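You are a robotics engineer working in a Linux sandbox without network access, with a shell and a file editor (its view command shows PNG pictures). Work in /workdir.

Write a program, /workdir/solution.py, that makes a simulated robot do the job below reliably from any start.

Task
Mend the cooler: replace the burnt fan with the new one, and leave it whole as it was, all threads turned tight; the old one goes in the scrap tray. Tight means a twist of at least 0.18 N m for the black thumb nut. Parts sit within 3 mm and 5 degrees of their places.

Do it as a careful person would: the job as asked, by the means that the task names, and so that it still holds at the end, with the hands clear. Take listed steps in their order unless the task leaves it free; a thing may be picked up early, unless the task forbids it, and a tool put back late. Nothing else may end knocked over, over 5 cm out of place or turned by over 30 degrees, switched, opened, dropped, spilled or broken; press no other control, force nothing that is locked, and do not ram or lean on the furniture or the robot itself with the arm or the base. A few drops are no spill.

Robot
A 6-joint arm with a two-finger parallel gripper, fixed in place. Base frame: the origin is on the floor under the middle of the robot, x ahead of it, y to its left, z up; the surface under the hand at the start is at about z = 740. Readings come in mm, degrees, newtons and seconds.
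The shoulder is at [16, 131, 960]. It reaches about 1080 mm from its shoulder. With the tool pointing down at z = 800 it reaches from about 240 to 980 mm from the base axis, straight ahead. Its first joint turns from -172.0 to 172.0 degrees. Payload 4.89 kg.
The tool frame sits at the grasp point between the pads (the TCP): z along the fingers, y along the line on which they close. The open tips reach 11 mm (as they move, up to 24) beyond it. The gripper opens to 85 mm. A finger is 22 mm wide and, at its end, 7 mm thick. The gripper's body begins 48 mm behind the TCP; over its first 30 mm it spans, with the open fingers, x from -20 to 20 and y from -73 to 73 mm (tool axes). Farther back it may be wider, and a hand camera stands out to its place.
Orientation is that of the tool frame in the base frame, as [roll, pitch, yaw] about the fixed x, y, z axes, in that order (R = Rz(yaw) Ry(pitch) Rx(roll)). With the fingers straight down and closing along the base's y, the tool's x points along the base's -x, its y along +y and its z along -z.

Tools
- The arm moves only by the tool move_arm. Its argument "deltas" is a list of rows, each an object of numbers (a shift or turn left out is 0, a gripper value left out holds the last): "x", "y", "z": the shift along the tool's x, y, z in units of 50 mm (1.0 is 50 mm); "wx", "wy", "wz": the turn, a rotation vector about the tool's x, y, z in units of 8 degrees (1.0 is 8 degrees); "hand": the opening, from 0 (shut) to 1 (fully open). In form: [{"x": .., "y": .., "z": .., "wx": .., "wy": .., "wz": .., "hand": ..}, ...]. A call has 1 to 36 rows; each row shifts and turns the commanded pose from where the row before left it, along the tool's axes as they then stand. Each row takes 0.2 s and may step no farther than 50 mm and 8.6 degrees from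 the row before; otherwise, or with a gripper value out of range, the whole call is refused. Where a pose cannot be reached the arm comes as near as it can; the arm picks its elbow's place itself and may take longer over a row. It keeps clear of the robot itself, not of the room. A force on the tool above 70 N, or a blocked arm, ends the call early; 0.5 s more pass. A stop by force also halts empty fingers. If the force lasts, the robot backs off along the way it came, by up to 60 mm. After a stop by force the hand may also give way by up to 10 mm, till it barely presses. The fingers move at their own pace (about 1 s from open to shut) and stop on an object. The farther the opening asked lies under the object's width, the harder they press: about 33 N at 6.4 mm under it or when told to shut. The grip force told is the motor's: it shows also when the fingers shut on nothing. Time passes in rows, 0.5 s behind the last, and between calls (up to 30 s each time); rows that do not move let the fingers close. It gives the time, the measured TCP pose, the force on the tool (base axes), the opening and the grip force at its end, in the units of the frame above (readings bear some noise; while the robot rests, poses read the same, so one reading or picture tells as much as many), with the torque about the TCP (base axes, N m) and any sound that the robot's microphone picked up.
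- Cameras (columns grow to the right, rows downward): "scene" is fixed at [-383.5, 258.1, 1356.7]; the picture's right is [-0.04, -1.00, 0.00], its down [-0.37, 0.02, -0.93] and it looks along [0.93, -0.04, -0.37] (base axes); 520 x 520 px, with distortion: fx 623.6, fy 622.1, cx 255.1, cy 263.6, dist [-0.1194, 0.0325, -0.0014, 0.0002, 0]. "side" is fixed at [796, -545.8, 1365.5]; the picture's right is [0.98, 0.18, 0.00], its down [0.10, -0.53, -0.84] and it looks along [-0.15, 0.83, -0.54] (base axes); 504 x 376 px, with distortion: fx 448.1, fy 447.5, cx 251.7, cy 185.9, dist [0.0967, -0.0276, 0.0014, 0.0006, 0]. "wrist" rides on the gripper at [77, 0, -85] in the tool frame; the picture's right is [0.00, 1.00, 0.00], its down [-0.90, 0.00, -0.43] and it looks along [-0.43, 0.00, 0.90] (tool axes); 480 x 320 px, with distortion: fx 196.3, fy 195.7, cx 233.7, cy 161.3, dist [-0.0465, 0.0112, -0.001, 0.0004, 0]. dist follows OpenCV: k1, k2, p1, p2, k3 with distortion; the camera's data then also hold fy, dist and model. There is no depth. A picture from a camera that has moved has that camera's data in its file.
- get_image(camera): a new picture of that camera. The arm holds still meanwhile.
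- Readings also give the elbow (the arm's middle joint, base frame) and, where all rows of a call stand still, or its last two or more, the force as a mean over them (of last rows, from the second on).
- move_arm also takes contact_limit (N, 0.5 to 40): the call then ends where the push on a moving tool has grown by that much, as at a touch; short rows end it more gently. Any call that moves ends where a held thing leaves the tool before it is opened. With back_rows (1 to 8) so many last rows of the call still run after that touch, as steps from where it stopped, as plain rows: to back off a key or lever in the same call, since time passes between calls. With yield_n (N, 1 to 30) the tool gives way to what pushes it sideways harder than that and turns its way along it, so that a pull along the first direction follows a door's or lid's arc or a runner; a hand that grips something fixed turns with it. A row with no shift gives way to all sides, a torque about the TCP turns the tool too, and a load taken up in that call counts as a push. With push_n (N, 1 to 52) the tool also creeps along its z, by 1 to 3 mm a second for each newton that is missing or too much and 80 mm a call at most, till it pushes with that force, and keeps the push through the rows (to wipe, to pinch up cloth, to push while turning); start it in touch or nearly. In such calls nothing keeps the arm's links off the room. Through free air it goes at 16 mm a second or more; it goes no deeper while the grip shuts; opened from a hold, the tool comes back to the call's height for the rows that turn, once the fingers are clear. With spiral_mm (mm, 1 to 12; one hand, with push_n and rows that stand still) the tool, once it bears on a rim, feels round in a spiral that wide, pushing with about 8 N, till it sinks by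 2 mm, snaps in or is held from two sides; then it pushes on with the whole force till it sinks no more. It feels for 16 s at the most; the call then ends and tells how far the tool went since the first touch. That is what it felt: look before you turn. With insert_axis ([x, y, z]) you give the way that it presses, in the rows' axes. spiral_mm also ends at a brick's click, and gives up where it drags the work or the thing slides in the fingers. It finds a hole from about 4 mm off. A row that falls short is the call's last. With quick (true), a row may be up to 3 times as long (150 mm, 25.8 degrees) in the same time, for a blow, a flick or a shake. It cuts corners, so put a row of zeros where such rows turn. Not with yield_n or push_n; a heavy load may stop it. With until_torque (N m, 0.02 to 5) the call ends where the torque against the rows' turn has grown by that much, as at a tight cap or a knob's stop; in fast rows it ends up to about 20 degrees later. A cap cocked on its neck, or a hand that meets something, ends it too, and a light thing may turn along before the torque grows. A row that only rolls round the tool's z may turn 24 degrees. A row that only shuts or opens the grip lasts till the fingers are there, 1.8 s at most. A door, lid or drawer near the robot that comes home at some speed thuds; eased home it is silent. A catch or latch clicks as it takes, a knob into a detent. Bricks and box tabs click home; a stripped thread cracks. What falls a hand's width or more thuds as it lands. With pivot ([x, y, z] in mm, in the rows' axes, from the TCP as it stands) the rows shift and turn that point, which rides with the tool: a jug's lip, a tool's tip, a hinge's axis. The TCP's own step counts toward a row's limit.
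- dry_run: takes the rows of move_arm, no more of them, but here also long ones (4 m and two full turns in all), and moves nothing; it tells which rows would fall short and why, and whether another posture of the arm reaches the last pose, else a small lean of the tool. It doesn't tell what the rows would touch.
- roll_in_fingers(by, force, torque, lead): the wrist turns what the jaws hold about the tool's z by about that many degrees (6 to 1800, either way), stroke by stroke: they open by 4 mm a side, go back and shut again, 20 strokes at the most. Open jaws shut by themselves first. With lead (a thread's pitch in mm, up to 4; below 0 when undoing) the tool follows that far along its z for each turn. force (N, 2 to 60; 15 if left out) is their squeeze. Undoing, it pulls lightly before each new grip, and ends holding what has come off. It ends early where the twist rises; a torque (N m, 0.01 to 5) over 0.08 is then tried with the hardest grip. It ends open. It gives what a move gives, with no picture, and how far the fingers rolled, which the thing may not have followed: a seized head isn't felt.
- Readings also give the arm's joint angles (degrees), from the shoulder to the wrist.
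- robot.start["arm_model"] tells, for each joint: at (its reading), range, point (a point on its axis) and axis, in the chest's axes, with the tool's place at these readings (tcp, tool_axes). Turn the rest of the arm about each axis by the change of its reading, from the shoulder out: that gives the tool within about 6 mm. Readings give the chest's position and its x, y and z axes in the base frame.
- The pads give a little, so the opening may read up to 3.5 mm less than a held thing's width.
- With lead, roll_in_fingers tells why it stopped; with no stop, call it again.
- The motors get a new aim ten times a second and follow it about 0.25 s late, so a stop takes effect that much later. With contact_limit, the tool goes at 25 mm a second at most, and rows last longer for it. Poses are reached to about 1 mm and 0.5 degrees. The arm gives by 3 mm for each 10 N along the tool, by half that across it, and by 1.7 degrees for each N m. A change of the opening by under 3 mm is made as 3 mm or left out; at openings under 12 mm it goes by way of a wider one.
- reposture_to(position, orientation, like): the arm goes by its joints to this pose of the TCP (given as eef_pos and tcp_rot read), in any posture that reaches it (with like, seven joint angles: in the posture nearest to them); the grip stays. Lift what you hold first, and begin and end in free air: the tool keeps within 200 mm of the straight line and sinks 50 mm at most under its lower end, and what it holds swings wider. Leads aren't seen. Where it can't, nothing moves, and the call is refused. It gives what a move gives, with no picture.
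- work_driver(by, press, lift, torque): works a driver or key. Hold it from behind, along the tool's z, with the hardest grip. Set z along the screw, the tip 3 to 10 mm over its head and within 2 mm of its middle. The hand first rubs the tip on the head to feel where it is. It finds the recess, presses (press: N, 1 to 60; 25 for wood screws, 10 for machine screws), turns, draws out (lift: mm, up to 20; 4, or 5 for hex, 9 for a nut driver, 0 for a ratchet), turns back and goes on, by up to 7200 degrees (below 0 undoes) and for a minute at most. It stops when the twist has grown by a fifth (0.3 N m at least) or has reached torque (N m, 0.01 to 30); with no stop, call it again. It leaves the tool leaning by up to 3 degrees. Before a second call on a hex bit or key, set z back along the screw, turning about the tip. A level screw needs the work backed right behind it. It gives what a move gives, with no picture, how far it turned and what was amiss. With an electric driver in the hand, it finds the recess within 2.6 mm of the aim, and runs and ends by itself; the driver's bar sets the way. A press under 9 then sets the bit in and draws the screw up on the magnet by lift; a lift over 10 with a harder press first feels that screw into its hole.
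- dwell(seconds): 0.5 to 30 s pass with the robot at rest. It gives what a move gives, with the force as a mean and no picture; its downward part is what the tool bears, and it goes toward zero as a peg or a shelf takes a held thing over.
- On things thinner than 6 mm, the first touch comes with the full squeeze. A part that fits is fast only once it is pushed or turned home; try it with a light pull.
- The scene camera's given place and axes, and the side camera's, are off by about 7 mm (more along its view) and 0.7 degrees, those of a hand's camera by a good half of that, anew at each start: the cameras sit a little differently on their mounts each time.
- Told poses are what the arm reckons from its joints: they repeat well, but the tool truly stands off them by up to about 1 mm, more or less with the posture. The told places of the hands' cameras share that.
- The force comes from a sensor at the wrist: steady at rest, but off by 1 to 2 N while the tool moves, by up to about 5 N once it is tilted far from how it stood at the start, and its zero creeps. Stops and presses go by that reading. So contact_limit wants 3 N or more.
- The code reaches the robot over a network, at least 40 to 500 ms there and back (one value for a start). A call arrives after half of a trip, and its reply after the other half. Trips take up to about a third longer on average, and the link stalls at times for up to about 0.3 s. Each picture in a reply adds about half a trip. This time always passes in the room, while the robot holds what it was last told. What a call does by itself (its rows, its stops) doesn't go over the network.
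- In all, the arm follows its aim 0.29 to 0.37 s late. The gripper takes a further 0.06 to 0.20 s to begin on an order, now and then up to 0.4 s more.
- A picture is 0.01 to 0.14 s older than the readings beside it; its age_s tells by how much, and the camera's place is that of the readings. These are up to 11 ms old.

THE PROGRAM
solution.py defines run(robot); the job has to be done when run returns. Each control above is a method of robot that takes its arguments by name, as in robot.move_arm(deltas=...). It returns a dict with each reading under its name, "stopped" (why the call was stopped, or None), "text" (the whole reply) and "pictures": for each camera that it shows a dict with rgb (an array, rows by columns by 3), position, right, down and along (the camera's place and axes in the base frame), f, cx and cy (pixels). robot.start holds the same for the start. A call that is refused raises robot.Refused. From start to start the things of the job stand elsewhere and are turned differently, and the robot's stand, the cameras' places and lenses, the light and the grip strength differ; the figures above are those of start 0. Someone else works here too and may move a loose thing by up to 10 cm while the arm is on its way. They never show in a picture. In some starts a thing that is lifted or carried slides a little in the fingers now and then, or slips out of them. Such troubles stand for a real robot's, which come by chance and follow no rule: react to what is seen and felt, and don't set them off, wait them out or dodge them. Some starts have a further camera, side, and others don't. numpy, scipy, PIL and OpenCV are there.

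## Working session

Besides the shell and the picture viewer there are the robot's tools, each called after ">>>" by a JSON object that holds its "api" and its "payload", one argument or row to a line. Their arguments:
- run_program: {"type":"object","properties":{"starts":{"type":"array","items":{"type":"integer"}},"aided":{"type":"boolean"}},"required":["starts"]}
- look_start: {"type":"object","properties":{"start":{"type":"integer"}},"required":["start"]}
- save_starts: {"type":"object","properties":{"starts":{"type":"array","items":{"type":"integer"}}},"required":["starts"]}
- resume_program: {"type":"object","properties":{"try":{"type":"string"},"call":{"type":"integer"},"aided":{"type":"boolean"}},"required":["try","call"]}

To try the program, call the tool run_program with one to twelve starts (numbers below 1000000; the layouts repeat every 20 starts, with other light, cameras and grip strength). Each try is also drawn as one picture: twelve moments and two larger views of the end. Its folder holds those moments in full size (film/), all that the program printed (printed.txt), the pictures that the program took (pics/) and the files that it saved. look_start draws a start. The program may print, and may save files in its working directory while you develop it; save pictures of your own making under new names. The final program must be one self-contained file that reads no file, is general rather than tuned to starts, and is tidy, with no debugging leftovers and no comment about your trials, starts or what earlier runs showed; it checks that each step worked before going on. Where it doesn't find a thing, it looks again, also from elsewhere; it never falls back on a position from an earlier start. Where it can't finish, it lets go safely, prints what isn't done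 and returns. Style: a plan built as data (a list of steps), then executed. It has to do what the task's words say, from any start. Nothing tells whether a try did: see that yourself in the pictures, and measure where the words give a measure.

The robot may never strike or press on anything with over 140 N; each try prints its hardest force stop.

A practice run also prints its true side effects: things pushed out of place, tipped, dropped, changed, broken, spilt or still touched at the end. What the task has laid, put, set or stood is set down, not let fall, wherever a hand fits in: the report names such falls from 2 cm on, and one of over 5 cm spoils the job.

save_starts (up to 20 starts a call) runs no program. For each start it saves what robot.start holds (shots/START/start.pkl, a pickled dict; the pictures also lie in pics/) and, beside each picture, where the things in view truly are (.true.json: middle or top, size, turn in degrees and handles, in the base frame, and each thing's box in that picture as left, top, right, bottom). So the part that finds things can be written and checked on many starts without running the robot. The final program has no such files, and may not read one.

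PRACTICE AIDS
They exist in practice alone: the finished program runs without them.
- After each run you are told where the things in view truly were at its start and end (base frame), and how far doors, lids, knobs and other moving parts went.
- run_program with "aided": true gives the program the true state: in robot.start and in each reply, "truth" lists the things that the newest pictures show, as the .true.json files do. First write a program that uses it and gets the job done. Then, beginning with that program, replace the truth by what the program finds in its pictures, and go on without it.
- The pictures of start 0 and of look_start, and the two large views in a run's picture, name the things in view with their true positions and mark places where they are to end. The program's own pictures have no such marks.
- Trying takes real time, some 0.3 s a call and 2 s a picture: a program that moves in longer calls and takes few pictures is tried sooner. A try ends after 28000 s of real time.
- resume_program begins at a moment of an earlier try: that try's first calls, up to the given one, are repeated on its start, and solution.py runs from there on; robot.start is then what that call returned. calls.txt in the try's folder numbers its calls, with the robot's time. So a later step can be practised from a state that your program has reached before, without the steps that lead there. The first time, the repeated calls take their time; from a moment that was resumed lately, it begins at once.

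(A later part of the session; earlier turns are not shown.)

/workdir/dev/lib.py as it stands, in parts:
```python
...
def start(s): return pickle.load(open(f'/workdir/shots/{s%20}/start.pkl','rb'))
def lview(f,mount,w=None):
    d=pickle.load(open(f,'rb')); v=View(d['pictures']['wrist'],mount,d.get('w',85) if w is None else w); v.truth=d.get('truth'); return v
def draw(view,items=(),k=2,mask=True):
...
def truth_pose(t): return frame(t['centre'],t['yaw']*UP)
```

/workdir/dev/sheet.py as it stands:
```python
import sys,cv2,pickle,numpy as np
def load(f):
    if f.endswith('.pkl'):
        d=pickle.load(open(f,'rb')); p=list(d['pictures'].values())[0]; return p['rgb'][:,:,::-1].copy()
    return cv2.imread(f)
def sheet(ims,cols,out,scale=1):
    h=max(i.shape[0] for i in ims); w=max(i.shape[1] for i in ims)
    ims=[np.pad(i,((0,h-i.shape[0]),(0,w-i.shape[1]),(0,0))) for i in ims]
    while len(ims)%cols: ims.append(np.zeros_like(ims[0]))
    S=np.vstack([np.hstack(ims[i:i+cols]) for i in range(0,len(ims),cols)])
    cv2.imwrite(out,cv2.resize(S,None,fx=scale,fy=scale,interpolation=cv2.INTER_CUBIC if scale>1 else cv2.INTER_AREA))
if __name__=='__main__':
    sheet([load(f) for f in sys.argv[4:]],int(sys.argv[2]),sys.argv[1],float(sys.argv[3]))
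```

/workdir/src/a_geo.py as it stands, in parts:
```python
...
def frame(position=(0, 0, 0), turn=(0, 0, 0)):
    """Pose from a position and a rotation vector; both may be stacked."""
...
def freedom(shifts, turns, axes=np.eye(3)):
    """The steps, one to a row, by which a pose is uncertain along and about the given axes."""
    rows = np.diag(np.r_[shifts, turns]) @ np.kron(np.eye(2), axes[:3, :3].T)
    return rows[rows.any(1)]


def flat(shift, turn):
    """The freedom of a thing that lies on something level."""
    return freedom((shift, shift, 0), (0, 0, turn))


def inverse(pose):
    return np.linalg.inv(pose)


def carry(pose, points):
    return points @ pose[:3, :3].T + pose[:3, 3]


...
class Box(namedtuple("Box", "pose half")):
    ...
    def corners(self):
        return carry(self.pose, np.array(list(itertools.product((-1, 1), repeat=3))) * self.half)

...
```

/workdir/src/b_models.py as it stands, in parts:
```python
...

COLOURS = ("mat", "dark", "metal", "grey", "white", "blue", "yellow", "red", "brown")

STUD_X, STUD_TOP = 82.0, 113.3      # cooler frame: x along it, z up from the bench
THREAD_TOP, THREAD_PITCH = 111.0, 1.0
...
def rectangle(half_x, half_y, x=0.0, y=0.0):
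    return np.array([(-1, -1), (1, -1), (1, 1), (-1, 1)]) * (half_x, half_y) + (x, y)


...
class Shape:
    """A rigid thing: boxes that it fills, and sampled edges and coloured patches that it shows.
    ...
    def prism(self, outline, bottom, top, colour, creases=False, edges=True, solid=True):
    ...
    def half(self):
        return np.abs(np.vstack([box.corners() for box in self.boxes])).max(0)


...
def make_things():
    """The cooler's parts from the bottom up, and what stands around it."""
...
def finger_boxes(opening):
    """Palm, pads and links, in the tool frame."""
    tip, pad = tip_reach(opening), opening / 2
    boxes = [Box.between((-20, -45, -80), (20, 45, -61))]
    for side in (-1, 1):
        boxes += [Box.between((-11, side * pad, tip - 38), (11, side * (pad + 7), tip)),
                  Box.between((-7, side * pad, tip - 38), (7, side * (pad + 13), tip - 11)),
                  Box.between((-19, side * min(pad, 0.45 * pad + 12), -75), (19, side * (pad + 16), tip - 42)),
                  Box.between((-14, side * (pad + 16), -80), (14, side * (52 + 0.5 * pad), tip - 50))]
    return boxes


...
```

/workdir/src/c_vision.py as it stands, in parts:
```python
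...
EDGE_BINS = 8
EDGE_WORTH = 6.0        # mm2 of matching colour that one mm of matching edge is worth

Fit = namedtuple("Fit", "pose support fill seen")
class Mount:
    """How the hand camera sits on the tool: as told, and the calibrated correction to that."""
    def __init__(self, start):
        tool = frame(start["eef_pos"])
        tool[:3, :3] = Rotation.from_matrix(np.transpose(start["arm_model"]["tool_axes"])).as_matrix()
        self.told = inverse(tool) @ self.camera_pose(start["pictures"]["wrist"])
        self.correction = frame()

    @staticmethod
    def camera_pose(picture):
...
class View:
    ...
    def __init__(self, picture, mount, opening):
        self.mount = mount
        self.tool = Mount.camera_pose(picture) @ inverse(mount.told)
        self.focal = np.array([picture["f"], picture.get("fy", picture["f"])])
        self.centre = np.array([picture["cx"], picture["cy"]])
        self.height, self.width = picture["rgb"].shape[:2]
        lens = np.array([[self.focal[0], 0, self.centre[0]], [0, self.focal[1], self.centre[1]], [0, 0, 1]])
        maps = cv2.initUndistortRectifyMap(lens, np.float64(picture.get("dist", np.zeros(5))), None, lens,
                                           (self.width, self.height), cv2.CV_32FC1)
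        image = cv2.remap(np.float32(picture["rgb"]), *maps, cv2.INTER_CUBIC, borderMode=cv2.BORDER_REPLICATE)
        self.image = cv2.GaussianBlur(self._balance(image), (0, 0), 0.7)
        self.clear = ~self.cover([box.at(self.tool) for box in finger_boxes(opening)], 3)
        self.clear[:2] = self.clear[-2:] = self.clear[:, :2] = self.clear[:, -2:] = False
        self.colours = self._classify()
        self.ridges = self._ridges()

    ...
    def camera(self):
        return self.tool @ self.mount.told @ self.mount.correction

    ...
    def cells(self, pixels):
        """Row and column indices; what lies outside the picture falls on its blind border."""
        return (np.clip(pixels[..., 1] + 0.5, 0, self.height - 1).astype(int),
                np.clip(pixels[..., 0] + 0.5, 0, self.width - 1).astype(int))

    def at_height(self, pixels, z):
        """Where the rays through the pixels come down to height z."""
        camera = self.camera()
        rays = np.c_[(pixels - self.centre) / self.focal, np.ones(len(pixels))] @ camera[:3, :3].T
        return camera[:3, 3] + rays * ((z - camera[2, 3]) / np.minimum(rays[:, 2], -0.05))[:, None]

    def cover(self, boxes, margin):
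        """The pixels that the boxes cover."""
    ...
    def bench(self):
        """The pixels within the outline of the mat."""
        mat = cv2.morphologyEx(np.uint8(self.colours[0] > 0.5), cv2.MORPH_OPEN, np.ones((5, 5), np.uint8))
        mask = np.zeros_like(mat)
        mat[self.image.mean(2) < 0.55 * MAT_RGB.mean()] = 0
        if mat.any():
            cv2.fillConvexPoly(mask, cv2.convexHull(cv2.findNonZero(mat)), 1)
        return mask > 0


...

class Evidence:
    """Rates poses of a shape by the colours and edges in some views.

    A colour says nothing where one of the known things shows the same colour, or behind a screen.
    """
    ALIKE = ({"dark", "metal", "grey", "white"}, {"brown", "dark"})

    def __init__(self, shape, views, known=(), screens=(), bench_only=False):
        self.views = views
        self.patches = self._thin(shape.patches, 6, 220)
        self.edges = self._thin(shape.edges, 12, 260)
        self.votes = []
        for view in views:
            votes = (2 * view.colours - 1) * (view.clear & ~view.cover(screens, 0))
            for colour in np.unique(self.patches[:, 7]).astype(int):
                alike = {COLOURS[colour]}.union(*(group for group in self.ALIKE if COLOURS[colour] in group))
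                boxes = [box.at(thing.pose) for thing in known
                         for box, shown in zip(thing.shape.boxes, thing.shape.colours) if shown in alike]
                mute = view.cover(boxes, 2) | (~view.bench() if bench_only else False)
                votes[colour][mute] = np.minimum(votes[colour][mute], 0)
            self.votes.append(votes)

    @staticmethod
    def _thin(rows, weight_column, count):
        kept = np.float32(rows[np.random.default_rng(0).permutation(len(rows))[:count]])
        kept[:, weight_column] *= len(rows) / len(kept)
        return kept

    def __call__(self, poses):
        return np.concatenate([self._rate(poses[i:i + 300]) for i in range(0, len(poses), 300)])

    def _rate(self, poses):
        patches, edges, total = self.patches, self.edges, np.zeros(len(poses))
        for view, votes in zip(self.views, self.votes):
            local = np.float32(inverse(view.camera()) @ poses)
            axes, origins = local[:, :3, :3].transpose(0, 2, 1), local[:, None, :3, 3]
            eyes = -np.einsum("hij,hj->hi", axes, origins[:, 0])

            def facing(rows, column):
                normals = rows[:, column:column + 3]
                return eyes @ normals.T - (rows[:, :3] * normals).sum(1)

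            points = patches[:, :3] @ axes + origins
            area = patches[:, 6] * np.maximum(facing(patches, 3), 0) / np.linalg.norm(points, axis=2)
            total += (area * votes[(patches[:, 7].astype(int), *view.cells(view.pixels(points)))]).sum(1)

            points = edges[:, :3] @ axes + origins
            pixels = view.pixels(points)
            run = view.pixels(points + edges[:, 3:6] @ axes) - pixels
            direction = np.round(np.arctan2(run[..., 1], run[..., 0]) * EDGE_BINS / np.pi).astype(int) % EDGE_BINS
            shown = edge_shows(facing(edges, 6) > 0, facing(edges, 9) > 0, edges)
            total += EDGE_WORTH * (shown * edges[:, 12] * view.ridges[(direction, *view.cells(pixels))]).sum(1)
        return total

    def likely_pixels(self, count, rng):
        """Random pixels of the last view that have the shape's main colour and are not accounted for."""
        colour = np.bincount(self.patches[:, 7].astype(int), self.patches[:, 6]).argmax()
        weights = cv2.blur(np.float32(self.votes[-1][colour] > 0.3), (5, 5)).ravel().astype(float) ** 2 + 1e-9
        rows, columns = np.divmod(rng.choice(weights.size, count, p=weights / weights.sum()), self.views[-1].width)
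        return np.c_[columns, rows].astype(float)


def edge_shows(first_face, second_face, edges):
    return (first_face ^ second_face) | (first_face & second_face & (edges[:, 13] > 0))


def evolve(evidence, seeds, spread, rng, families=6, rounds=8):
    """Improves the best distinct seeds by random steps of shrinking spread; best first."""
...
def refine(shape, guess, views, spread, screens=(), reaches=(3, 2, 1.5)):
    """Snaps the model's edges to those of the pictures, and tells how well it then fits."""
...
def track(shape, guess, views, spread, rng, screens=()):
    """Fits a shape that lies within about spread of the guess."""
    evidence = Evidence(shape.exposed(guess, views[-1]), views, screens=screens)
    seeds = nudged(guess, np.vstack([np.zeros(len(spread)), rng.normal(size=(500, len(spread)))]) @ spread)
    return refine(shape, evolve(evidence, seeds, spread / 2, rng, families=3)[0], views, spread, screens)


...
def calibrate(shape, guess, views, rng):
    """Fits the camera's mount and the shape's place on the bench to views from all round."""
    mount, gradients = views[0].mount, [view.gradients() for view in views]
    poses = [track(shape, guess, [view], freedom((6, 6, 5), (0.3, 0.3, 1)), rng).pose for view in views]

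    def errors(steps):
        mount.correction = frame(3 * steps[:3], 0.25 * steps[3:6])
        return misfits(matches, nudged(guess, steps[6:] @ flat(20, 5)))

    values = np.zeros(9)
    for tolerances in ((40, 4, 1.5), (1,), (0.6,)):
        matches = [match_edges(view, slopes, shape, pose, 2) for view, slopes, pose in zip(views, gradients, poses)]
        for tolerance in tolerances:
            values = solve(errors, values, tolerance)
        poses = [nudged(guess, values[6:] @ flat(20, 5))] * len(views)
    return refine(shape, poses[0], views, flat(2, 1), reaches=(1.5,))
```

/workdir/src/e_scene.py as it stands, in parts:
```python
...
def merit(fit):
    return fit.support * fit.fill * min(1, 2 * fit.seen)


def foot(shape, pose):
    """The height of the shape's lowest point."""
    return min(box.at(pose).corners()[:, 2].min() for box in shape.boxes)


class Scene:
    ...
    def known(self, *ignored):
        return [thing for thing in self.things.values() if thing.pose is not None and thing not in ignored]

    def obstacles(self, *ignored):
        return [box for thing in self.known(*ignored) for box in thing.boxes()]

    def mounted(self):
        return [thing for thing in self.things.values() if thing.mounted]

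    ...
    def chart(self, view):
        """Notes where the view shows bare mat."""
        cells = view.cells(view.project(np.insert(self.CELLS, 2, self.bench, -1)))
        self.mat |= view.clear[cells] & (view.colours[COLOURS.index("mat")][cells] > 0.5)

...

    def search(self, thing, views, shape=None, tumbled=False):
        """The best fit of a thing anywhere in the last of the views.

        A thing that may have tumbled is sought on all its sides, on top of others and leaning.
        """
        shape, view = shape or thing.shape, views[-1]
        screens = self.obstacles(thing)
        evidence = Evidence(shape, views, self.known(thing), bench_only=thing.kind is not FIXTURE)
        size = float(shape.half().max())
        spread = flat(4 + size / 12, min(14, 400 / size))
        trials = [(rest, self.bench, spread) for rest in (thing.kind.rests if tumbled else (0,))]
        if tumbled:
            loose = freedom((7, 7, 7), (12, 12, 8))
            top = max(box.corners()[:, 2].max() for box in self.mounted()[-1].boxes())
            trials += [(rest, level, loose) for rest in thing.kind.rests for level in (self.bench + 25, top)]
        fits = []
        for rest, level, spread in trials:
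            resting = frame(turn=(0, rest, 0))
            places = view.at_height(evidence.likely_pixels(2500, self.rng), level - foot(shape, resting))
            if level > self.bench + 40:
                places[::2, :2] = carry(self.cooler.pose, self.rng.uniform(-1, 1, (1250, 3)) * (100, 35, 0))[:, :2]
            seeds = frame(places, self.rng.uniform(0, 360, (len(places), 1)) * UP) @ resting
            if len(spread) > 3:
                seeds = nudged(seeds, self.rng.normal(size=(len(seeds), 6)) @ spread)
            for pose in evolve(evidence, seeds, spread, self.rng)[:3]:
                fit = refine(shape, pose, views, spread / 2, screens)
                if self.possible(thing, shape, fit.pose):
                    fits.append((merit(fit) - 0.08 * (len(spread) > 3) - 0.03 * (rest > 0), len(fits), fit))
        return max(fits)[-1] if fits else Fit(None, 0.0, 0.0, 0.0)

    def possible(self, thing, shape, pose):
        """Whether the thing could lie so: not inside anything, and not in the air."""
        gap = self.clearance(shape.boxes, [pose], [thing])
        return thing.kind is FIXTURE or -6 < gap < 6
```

View /workdir/v/a.png

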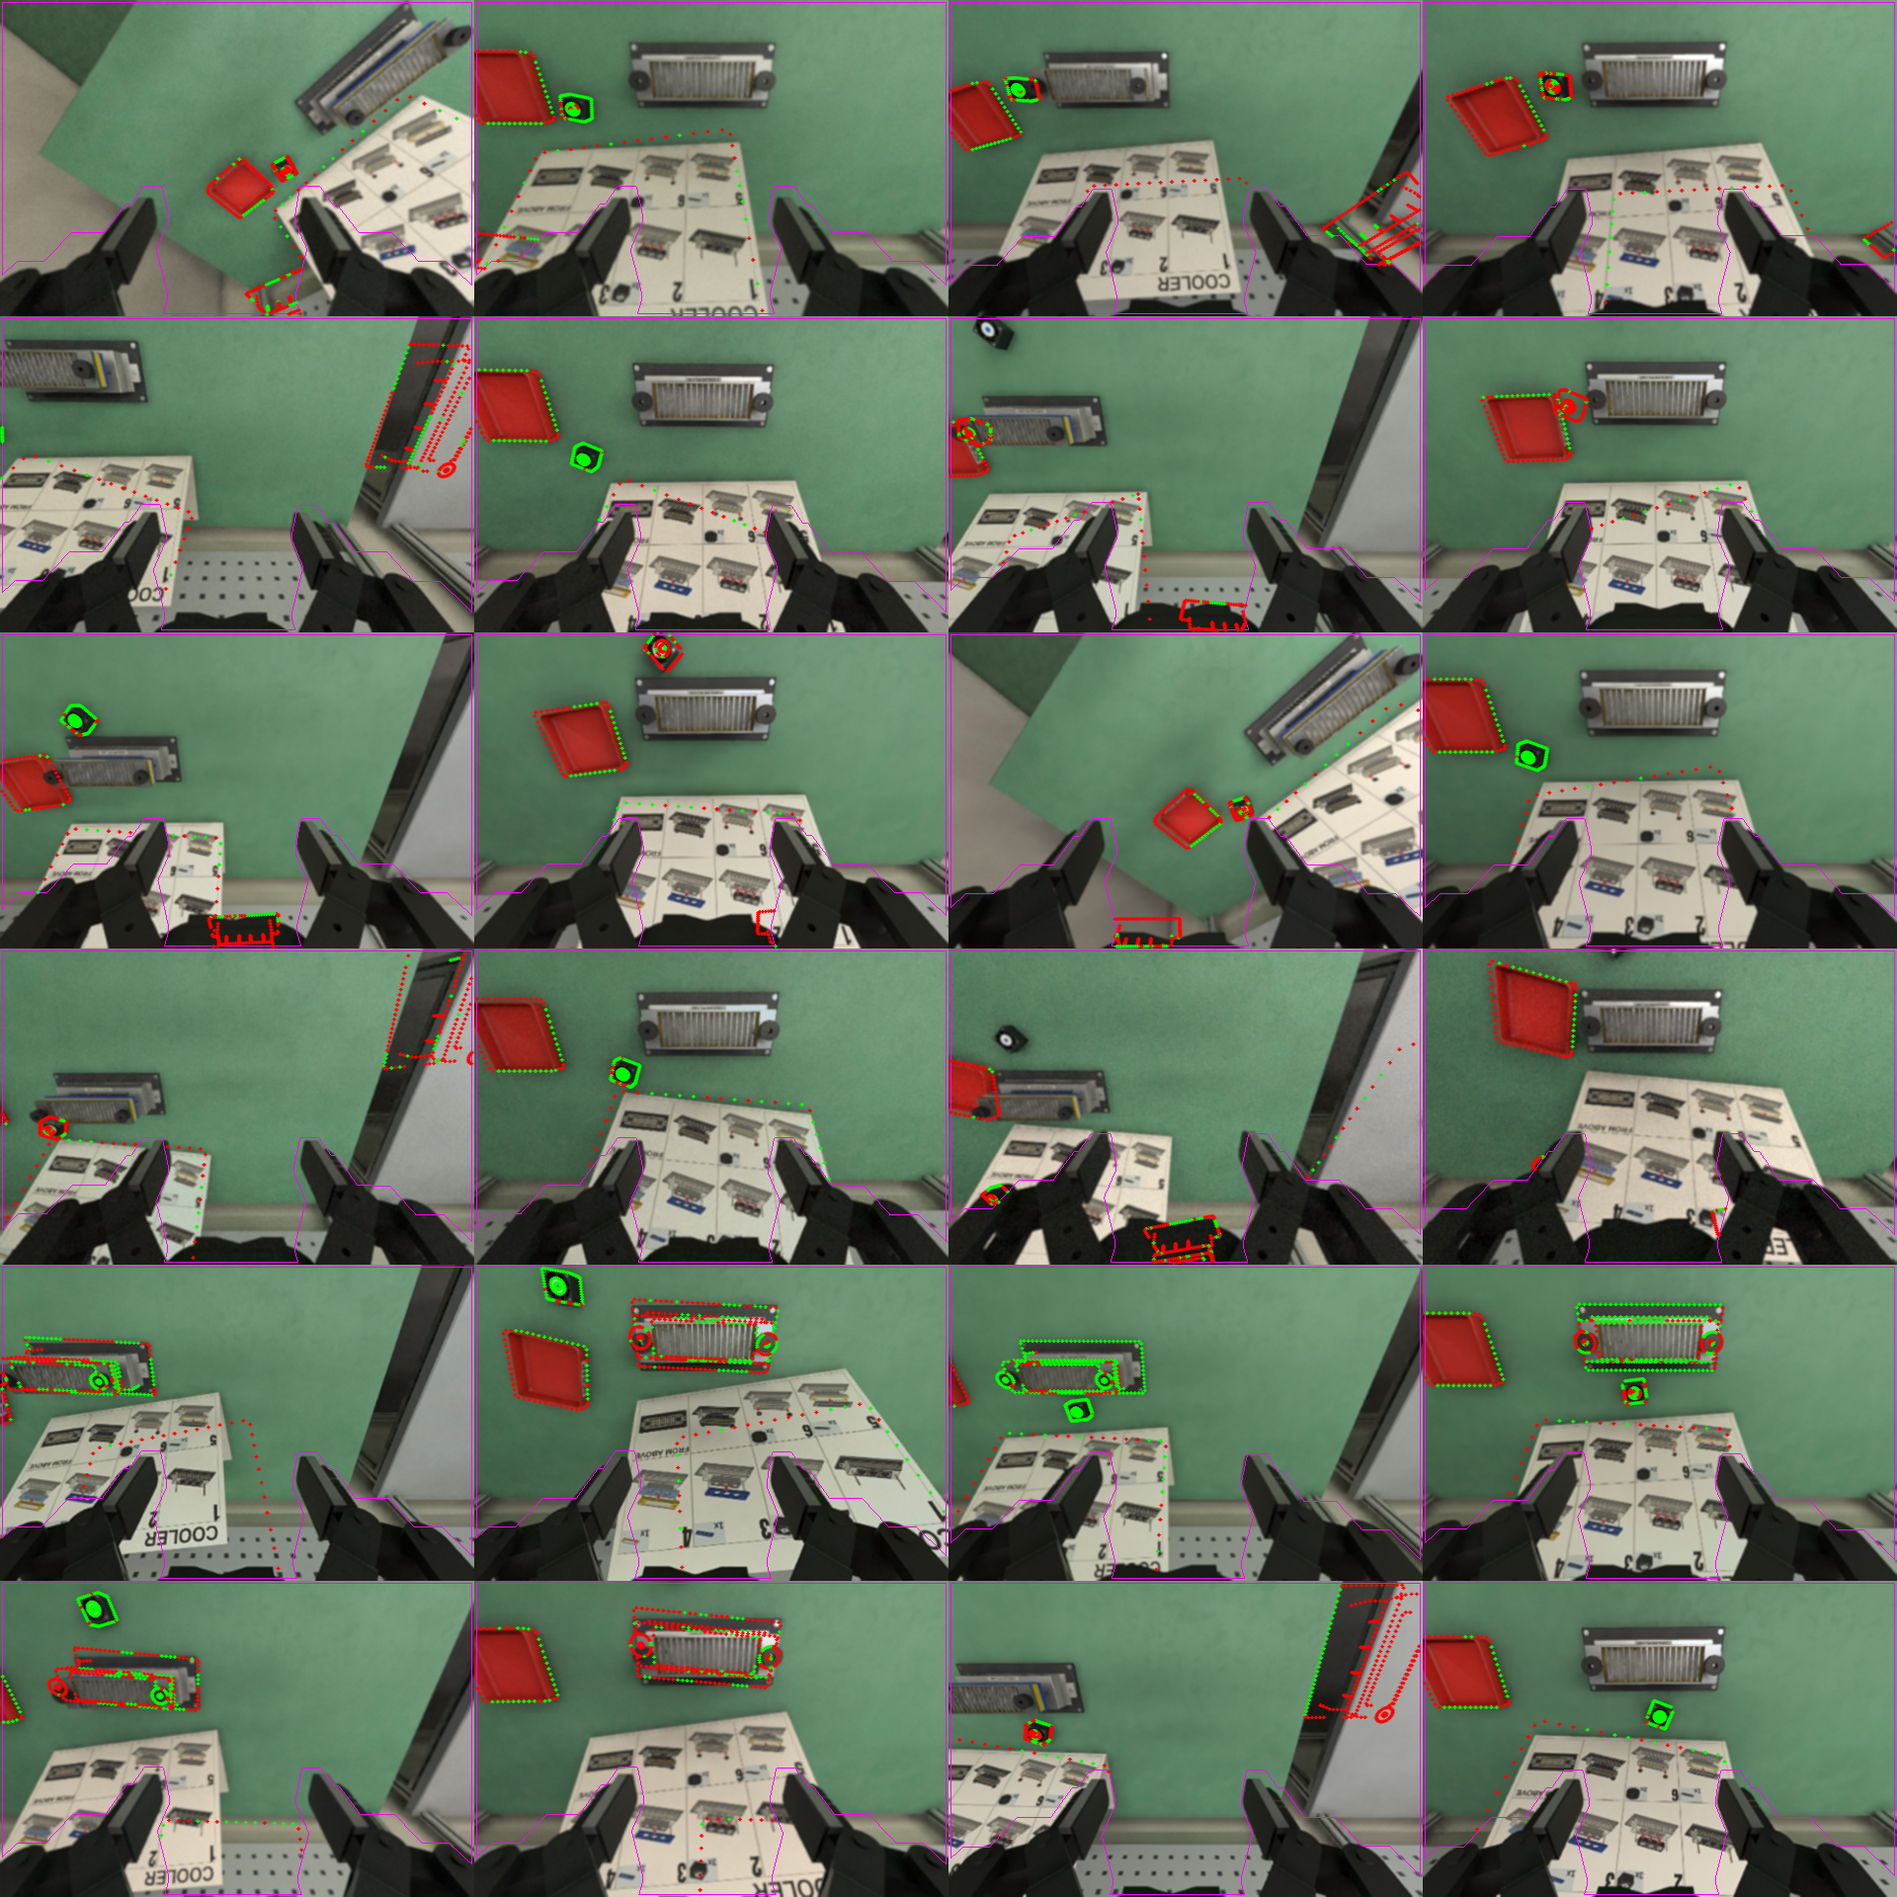

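```bash
cd /workdir && python3 - <<'E'
s=open('src/c_vision.py').read()
a=s.index('class Evidence'); b=s.index('def edge_shows')
s=s[:a]+'''class Evidence:
    """Rates poses of a shape by its colours and edges, and by the mat around it, in some views.

    A colour says nothing behind a screen, or where one of the known things shows the same colour.
    """
    ALIKE = ({"dark", "metal", "grey", "white"}, {"brown", "dark"})

    def __init__(self, shape, views, known=(), screens=(), bench_only=False):
        self.views, self.spacing = views, shape.spacing
        self.patches = self._thin(shape.patches, 6, 220)
        self.edges = self._thin(shape.edges, 12, 260)
        self.votes = []
        for view in views:
            votes = (2 * view.colours - 1) * (view.clear & ~view.cover(screens, 0))
            off_bench = ~view.bench() if bench_only else False
            for colour in np.unique(self.patches[:, 7]).astype(int):
                alike = {COLOURS[colour]}.union(*(group for group in self.ALIKE if COLOURS[colour] in group))
                boxes = [box for thing in known for box, shown in zip(thing.boxes(), thing.shape.colours) if shown in alike]
                mute = view.cover(boxes, 2) | off_bench
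                votes[colour][mute] = np.minimum(votes[colour][mute], 0)
            self.votes.append(votes)

    @staticmethod
    def _thin(rows, weight_column, count):
        kept = np.float32(rows[np.random.default_rng(0).permutation(len(rows))[:count]])
        kept[:, weight_column] *= len(rows) / len(kept)
        return kept

    def __call__(self, poses):
        return np.concatenate([self._rate(poses[i:i + 300]) for i in range(0, len(poses), 300)])

    def _rate(self, poses):
        patches, edges, total = self.patches, self.edges, np.zeros(len(poses))
        outside = edges[:, :3] + 0.6 * self.spacing * (edges[:, 6:9] + edges[:, 9:12])
        for view, votes in zip(self.views, self.votes):
            local = np.float32(inverse(view.camera()) @ poses)
            axes, origins = local[:, :3, :3].transpose(0, 2, 1), local[:, None, :3, 3]
            eyes = -np.einsum("hij,hj->hi", axes, origins[:, 0])

            def facing(rows, column):
                normals = rows[:, column:column + 3]
                return eyes @ normals.T - (rows[:, :3] * normals).sum(1)

            points = patches[:, :3] @ axes + origins
            area = patches[:, 6] * np.maximum(facing(patches, 3), 0) / np.linalg.norm(points, axis=2)
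            total += (area * votes[(patches[:, 7].astype(int), *view.cells(view.pixels(points)))]).sum(1)

            points = edges[:, :3] @ axes + origins
            pixels = view.pixels(points)
            run = view.pixels(points + edges[:, 3:6] @ axes) - pixels
            direction = np.round(np.arctan2(run[..., 1], run[..., 0]) * EDGE_BINS / np.pi).astype(int) % EDGE_BINS
            faces = facing(edges, 6) > 0, facing(edges, 9) > 0
            ridge = edge_shows(*faces, edges) * view.ridges[(direction, *view.cells(pixels))]
            mat = (faces[0] ^ faces[1]) * np.maximum(votes[MAT][view.cells(view.pixels(outside @ axes + origins))], 0)
            total += self.spacing * (2.0 * ridge + 1.2 * mat) @ edges[:, 12]
        return total

    def seeds(self, turns, level, rng):
        """Poses, so turned and with their origin at that level, that put a patch on a pixel of its colour."""
        view, colours = self.views[-1], self.patches[:, 7].astype(int)
        colour = np.bincount(colours, self.patches[:, 6]).argmax()
        weights = cv2.blur(np.float32(self.votes[-1][colour] > 0.3), (5, 5)).ravel().astype(float) ** 2 + 1e-9
        rows, columns = np.divmod(rng.choice(weights.size, len(turns), p=weights / weights.sum()), view.width)
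        patches = np.einsum("hij,hj->hi", turns[:, :3, :3], rng.choice(self.patches[colours == colour, :3], len(turns)))
        return frame(view.at_height(np.c_[columns, rows], level + patches[:, 2]) - patches) @ turns


'''+s[b:]
s=s.replace('''EDGE_WORTH = 6.0        # mm2 of matching colour that one mm of matching edge is worth
''','')
s=s.replace('''        self.correction = frame()
''','''        self.correction = frame()
        self.slack = 7.0        # how far off the camera may still be
''')
s=s.replace('''        self.clear = ~self.cover([box.at(self.tool) for box in finger_boxes(opening)], 3)
''','''        self.clear = ~self.cover([Box(self.tool @ box.pose, box.half + mount.slack) for box in finger_boxes(opening)], 2)
''')
s=s.replace('self.colours[0] > 0.5','self.colours[MAT] > 0.5')
s=s.replace('''    return refine(shape, poses[0], views, flat(2, 1), reaches=(1.5,))''','''    mount.slack = 0.5
    return refine(shape, poses[0], views, flat(2, 1), reaches=(1.5,))''')
open('src/c_vision.py','w').write(s)

s=open('src/b_models.py').read()
s=s.replace('''"red", "brown")
''','''"red", "brown")
MAT = COLOURS.index("mat")
''')
s=s.replace("(20, 45, -61))","(20, 45, -58))")
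open('src/b_models.py','w').write(s)

s=open('src/e_scene.py').read()
s=s.replace('view.colours[COLOURS.index("mat")]','view.colours[MAT]')
a=s.index('    def search'); b=s.index('    def possible')
s=s[:a]+'''    def search(self, thing, views, shape=None, tumbled=False):
        """The best fit of a thing anywhere in the last of the views.

        A thing that may have tumbled is sought on all its sides, leaning, and on top of the cooler.
        """
        shape, screens = shape or thing.shape, self.obstacles(thing)
        evidence = Evidence(shape, views, self.known(thing), bench_only=True)
        size, slack = float(shape.half().max()), views[-1].mount.slack
        rests = thing.kind.rests if tumbled else (0,)
        trials = [(rest, self.bench, 0) for rest in rests]
        if tumbled:
            top = max(box.corners()[:, 2].max() for box in self.mounted()[-1].boxes())
            trials += [(rest, level, 12) for rest in rests for level in (self.bench + 20, top)]
        fits = []
        for rest, level, lean in trials:
            resting = frame(turn=(0, rest, 0))
            turns = self.rng.normal(size=(3000, 3)) * (lean, lean, 0)
            turns = frame(turn=turns) @ frame(turn=self.rng.uniform(0, 360, (3000, 1)) * UP) @ resting
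            seeds = evidence.seeds(turns, level - foot(shape, resting), self.rng)
            if level > self.bench + 40:
                seeds[::2, :2, 3] = carry(self.cooler.pose, self.rng.uniform(-1, 1, (1500, 3)) * (100, 35, 0))[:, :2]
            shift, turn = 4 + size / 10, min(14, 4 + 300 / size)
            spread = freedom((shift, shift, lean * 0.7 + slack / 2), (lean, lean, turn))
            for pose in evolve(evidence, seeds, spread, self.rng)[:3]:
                if len(shape.boxes) > 1:
                    fit = track(shape, pose, views, spread / 2, self.rng, screens)
                else:
                    fit = refine(shape, pose, views, spread / 2, screens)
                if self.possible(thing, shape, fit.pose):
                    fits.append((merit(fit) - 0.08 * (lean > 0) - 0.03 * (rest > 0), len(fits), fit))
        return max(fits)[-1] if fits else Fit(None, 0.0, 0.0, 0.0)

'''+s[b:]
open('src/e_scene.py','w').write(s)
E
cd dev && python3 t6.py
```

```text
0
    cooler sup 0.37 fill 0.86 seen 0.63 [ 1.4 -3.1] 0.7 1.3
    leaflet sup 0.93 fill 0.93 seen 0.31 [-65.1 -70.4] -0.2 1.9
    leaflet sup 0.86 fill 0.79 seen 0.47 [-63.1 -72. ] -0.2 1.9
    tray sup 0.78 fill 0.94 seen 1.00 [ 9.2 -4.5] 0.2 3.0
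    tray sup 0.79 fill 1.00 seen 0.85 [ 12.4 -11.7] -0.4 3.0
    new fan sup 0.90 fill 0.74 seen 0.89 [ 5.2 -1.5] -0.3 3.8
    new fan sup 0.89 fill 0.80 seen 1.00 [ 6.2 -6.1] 0.1 3.8
1
    cooler sup 0.79 fill 0.96 seen 0.53 [-1.8  2.2] 0.4 1.1
    leaflet sup 0.89 fill 0.82 seen 0.56 [-96.  -3.] 0.3 1.7
    leaflet sup 0.90 fill 0.89 seen 0.42 [-100.1   -4.5] 0.1 1.7
    tray sup 0.76 fill 0.98 seen 0.89 [ 3.1 -4.8] -0.5 2.7
    tray sup 0.81 fill 1.00 seen 1.00 [ 2.4 -6.2] -0.6 2.7
    new fan sup 0.91 fill 0.87 seen 0.66 [-1.1  3.1] 3.8 3.7
    new fan sup 0.88 fill 0.87 seen 1.00 [-1.7 -0.1] 0.6 3.7
2
    cooler sup 0.88 fill 0.92 seen 0.53 [ 2.8 -3.3] -0.2 1.5
    leaflet sup 0.52 fill 0.78 seen 0.52 [-95.3  22.7] 0.2 2.3
    leaflet sup 0.65 fill 0.71 seen 0.47 [-103.2   89.4] 0.2 2.3
    tray sup 0.00 fill 0.00 seen 0.00 -  3.9
    tray sup 0.81 fill 1.00 seen 0.93 -  3.9
    new fan sup 0.24 fill 0.88 seen 1.00 [-49.4 901.9] 29.1 4.9
    new fan sup 0.99 fill 0.80 seen 1.00 [ 3.5 -6.6] -0.3 4.9
3
    cooler sup 0.80 fill 0.91 seen 0.57 [3.4 3.2] 0.1 1.6
    leaflet sup 0.83 fill 0.84 seen 0.21 [-95.1  -1.5] -0.1 2.4
    leaflet sup 0.44 fill 0.83 seen 0.41 [-106.1   -0.9] -2.6 2.4
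    tray sup 0.83 fill 0.86 seen 0.32 [-2.2  8.6] 1.8 3.8
    tray sup 0.76 fill 0.92 seen 1.00 [ 4.2 -1.7] 0.1 3.8
    new fan sup 0.91 fill 0.76 seen 0.90 [4.4 5. ] 0.3 4.8
    new fan sup 0.67 fill 0.77 seen 0.26 [ 559.3 -544.3] -2.1 4.8
4
    cooler sup 0.63 fill 0.88 seen 0.58 [3.5 0.2] 0.1 1.5
    leaflet sup 0.63 fill 0.82 seen 0.37 [ 57.8 206.1] -3.7 2.3
    leaflet sup 0.56 fill 0.83 seen 0.41 [-112.3  -14. ] -1.1 2.3
    tray sup 0.64 fill 0.96 seen 0.83 [ 6.6 -5.5] 0.2 3.7
    tray sup 0.56 fill 1.00 seen 1.00 [ 3.5 -2.6] 0.4 3.7
    new fan sup 0.90 fill 0.81 seen 1.00 [3.4 5.2] -2.0 4.5
    new fan sup 0.78 fill 0.79 seen 0.96 [4.4 0.7] 1.4 4.5
5
    cooler sup 0.74 fill 0.87 seen 0.62 [-5.3 -2.4] -0.1 1.2
    leaflet sup 0.44 fill 0.73 seen 0.65 [   3.5 -133. ] -0.3 2.0
    leaflet sup 0.90 fill 0.86 seen 0.41 [-70.8 -69.9] -0.4 2.0
    tray sup 0.80 fill 0.92 seen 1.00 [ 1.8 -2.9] -0.1 3.3
    tray sup 0.80 fill 1.00 seen 0.89 [  8.3 -14.3] -0.2 3.3
    new fan sup 0.88 fill 0.64 seen 0.31 [-3.3 -1.6] -0.7 4.2
    new fan sup 1.00 fill 0.83 seen 1.00 [ 2.3 -8.8] -0.1 4.2
6
    cooler sup 0.75 fill 0.85 seen 0.61 [-0.1  3.8] 0.0 1.3
    leaflet sup 0.94 fill 0.93 seen 0.18 [-101.3   18.6] -0.3 2.2
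    leaflet sup 0.79 fill 0.82 seen 0.41 [-101.6    4.2] -0.2 2.2
    tray sup 0.00 fill 1.00 seen 0.03 -  3.4
    tray sup 0.81 fill 1.00 seen 0.98 -  3.4
    new fan sup 0.76 fill 0.75 seen 0.63 [-6.7 15.5] -6.4 4.3
    new fan sup 0.96 fill 0.81 seen 1.00 [-1.3  5.4] 0.1 4.3
7
    cooler sup 0.70 fill 0.85 seen 0.60 [-4.6 -4.3] -0.2 1.4
    leaflet sup 0.67 fill 0.77 seen 0.42 [ 34.2 204.4] 0.6 2.1
    leaflet sup 0.52 fill 0.88 seen 0.48 [-74.9  -7.6] 12.0 2.1
    tray sup 0.65 fill 0.96 seen 0.53 [-4.8 -8.3] -1.4 3.4
    tray sup 0.65 fill 0.99 seen 1.00 [-5.9 -6.4] 0.3 3.4
    new fan sup 0.89 fill 0.73 seen 1.00 [-6.   1.5] -1.4 4.4
    new fan sup 0.79 fill 0.86 seen 0.27 [ 508.1 -532.1] -16.9 4.4
8
    cooler sup 0.74 fill 0.92 seen 0.57 [-1.9 -2.5] 0.2 1.5
    leaflet sup 0.88 fill 0.83 seen 0.53 [-96.4 -17.2] -0.0 2.3
    leaflet sup 0.81 fill 0.81 seen 0.63 [-98.1  -6.5] 0.1 2.3
    tray sup 0.46 fill 0.20 seen 0.06 [ 26.1 -10.6] -2.3 3.6
    tray sup 0.85 fill 0.91 seen 1.00 [-0.1 -9.4] 0.3 3.6
    new fan sup 0.12 fill 0.87 seen 1.00 [-54.6 899. ] 9.9 4.5
    new fan sup 0.94 fill 0.91 seen 1.00 [-2.9 -5. ] 0.9 4.5
12
    cooler sup 0.83 fill 0.93 seen 0.55 [-5.  -6.2] -0.1 1.4
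    leaflet sup 0.86 fill 0.79 seen 0.30 [-98.1 -15.4] -0.6 2.0
    leaflet sup 1.00 fill 0.84 seen 0.42 [-99.8 -18.1] -0.6 2.0
    tray sup 1.00 fill 1.00 seen 0.10 -  3.6
    tray sup 0.82 fill 1.00 seen 0.89 -  3.6
    new fan sup 0.99 fill 0.79 seen 1.00 [-3.8 -8.6] -0.9 4.4
    new fan sup 0.92 fill 0.84 seen 1.00 [-3.  -5.9] -0.4 4.4
13
    cooler sup 0.68 fill 0.93 seen 0.55 [-6.4  1.2] 0.1 1.5
    leaflet sup 0.70 fill 0.84 seen 0.42 [-104.7  -11.5] -1.5 2.1
    leaflet sup 0.90 fill 0.84 seen 0.44 [-99.9  -5.3] 0.1 2.1
    tray sup 0.93 fill 1.00 seen 0.13 -  3.6
    tray sup 0.78 fill 1.00 seen 0.89 -  3.6
    new fan sup 0.95 fill 0.77 seen 1.00 [-7.2 -1.7] 0.6 4.4
    new fan sup 0.61 fill 0.79 seen 0.21 [ 533.1 -555.9] 11.9 4.4
14
    cooler sup 0.82 fill 0.93 seen 0.57 [ 4.  -1.1] 0.1 1.5
    leaflet sup 0.28 fill 0.38 seen 0.62 [-61.7 221.8] -5.1 2.1
    leaflet sup 0.89 fill 0.86 seen 0.42 [-93.8   2.7] -0.1 2.1
    tray sup 0.00 fill 0.00 seen 0.01 -  3.4
    tray sup 0.80 fill 1.00 seen 0.95 -  3.4
    new fan sup 0.97 fill 0.80 seen 1.00 [ 4.3 -1.3] 0.8 4.2
    new fan sup 0.96 fill 0.85 seen 1.00 [ 2.7 -0.1] -0.3 4.2
```

View /workdir/v/a.png

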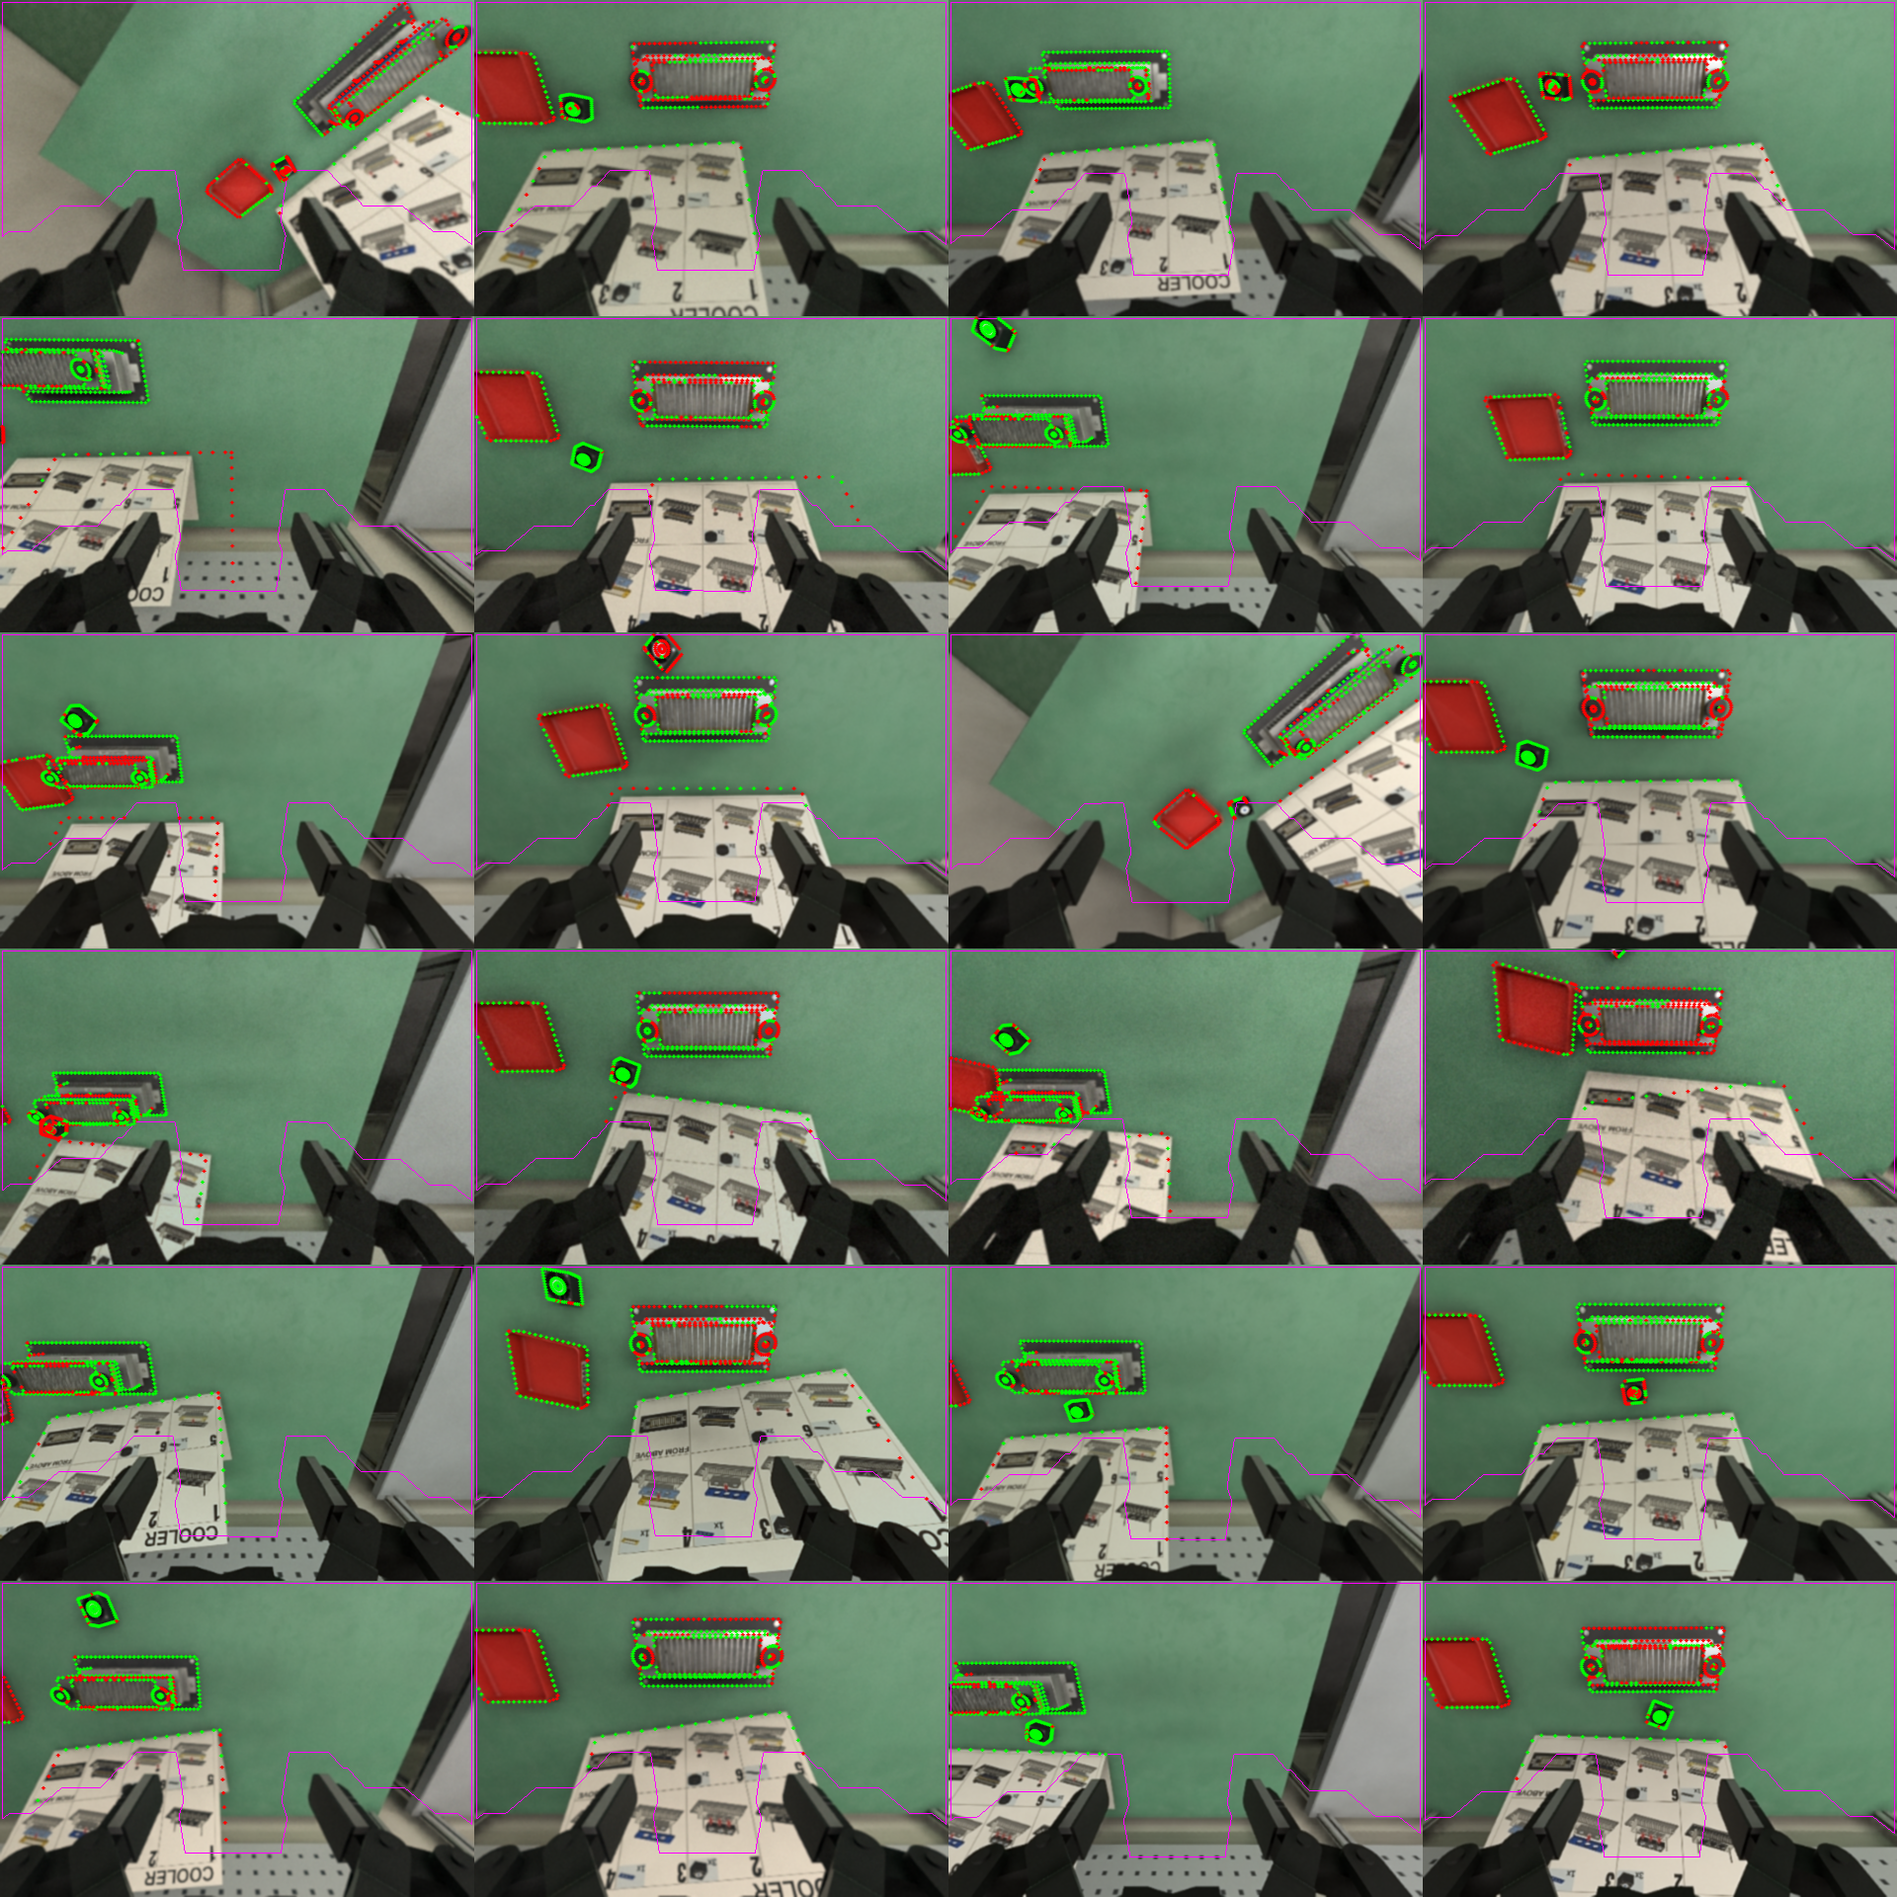

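```bash
cd /workdir && cat > dev/t7.py <<'E'
from lib import *
cal=pickle.load(open('/workdir/dev/cal.pkl','rb'))
V={}
for s in [0,1,3,7,8,12,14]:
    m=Mount(start(s)); m.correction=cal[s][0]; m.slack=.5
    V[s]=[lview(f'/workdir/runs/010_start{s}/{n}.pkl',m) for n in ('survey','high','cal0','cal2')]
def lp(vs):
    t=[t for v in vs for t in v.truth if t['name']=='leaflet'][0]
    return frame([*t['centre'][:2],740],t['yaw']*UP)@frame((0,-96.5,0))
for lean in (55,57,60,62,64,66,68,70):
    L=265/np.sin(np.radians(lean))
    sh=Shape(30).add(Shape(15).prism(rectangle(210,L/2,y=L/2),-1,0,'white'),frame(turn=(lean,0,0)))
    fs=[refine(sh,lp(vs),vs,flat(4,1),reaches=(5,3,1.5)) for vs in V.values()]
    print(lean,np.round([f.support for f in fs],2),np.mean([(inverse(lp(vs))@f.pose)[:2,3] for f,vs in zip(fs,V.values())],0).round(1))
ims=[]
th=make_things()
for s in (0,7,12):
    vs=V[s]; t=[t for v in vs for t in v.truth if t['name']=='scrap tray' and 'centre' in t][0]
    f=refine(th['tray'].shape,truth_pose(t),vs[1:],flat(3,2)); print(f[1:],(f.pose-truth_pose(t))[:3,3])
    ims+=[draw(vs[1],[(th['tray'].shape,f.pose)],k=3)[50:550,:500],draw(vs[3],[(th['tray'].shape,f.pose)],k=3)[50:550,900:1400]]
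sheet(ims,3,'/workdir/v/a.png',1)
E
cd dev && python3 t7.py
```

```text
55 [0.76 0.64 0.85 0.82 0.65 0.79 0.87] [0.1 2.6]
57 [0.83 0.67 0.89 0.79 0.71 0.8  0.86] [-0.1  2.6]
60 [0.88 0.67 0.86 0.86 0.81 0.74 0.96] [-0.   2.4]
62 [0.83 0.67 0.84 0.85 0.7  0.75 0.9 ] [-0.7  2.5]
64 [0.83 0.68 0.86 0.84 0.64 0.79 0.85] [-1.1  2.5]
66 [0.78 0.64 0.82 0.79 0.57 0.73 0.84] [-1.3  2.6]
68 [0.72 0.58 0.77 0.78 0.55 0.68 0.81] [-0.9  2.6]
70 [0.68 0.65 0.76 0.76 0.55 0.66 0.79] [-0.7  2.6]
(0.4032258064516129, 0.8619995354349101, 0.8908331061036833) [-1.24858021  0.37765163  0.        ]
(0.6012658227848101, 0.9311990050247194, 1.0) [0.72286019 2.094196   0.        ]
(0.65, 0.9976300064885271, 0.8548014072766639) [-0.27734734 -3.37758236  0.        ]
```

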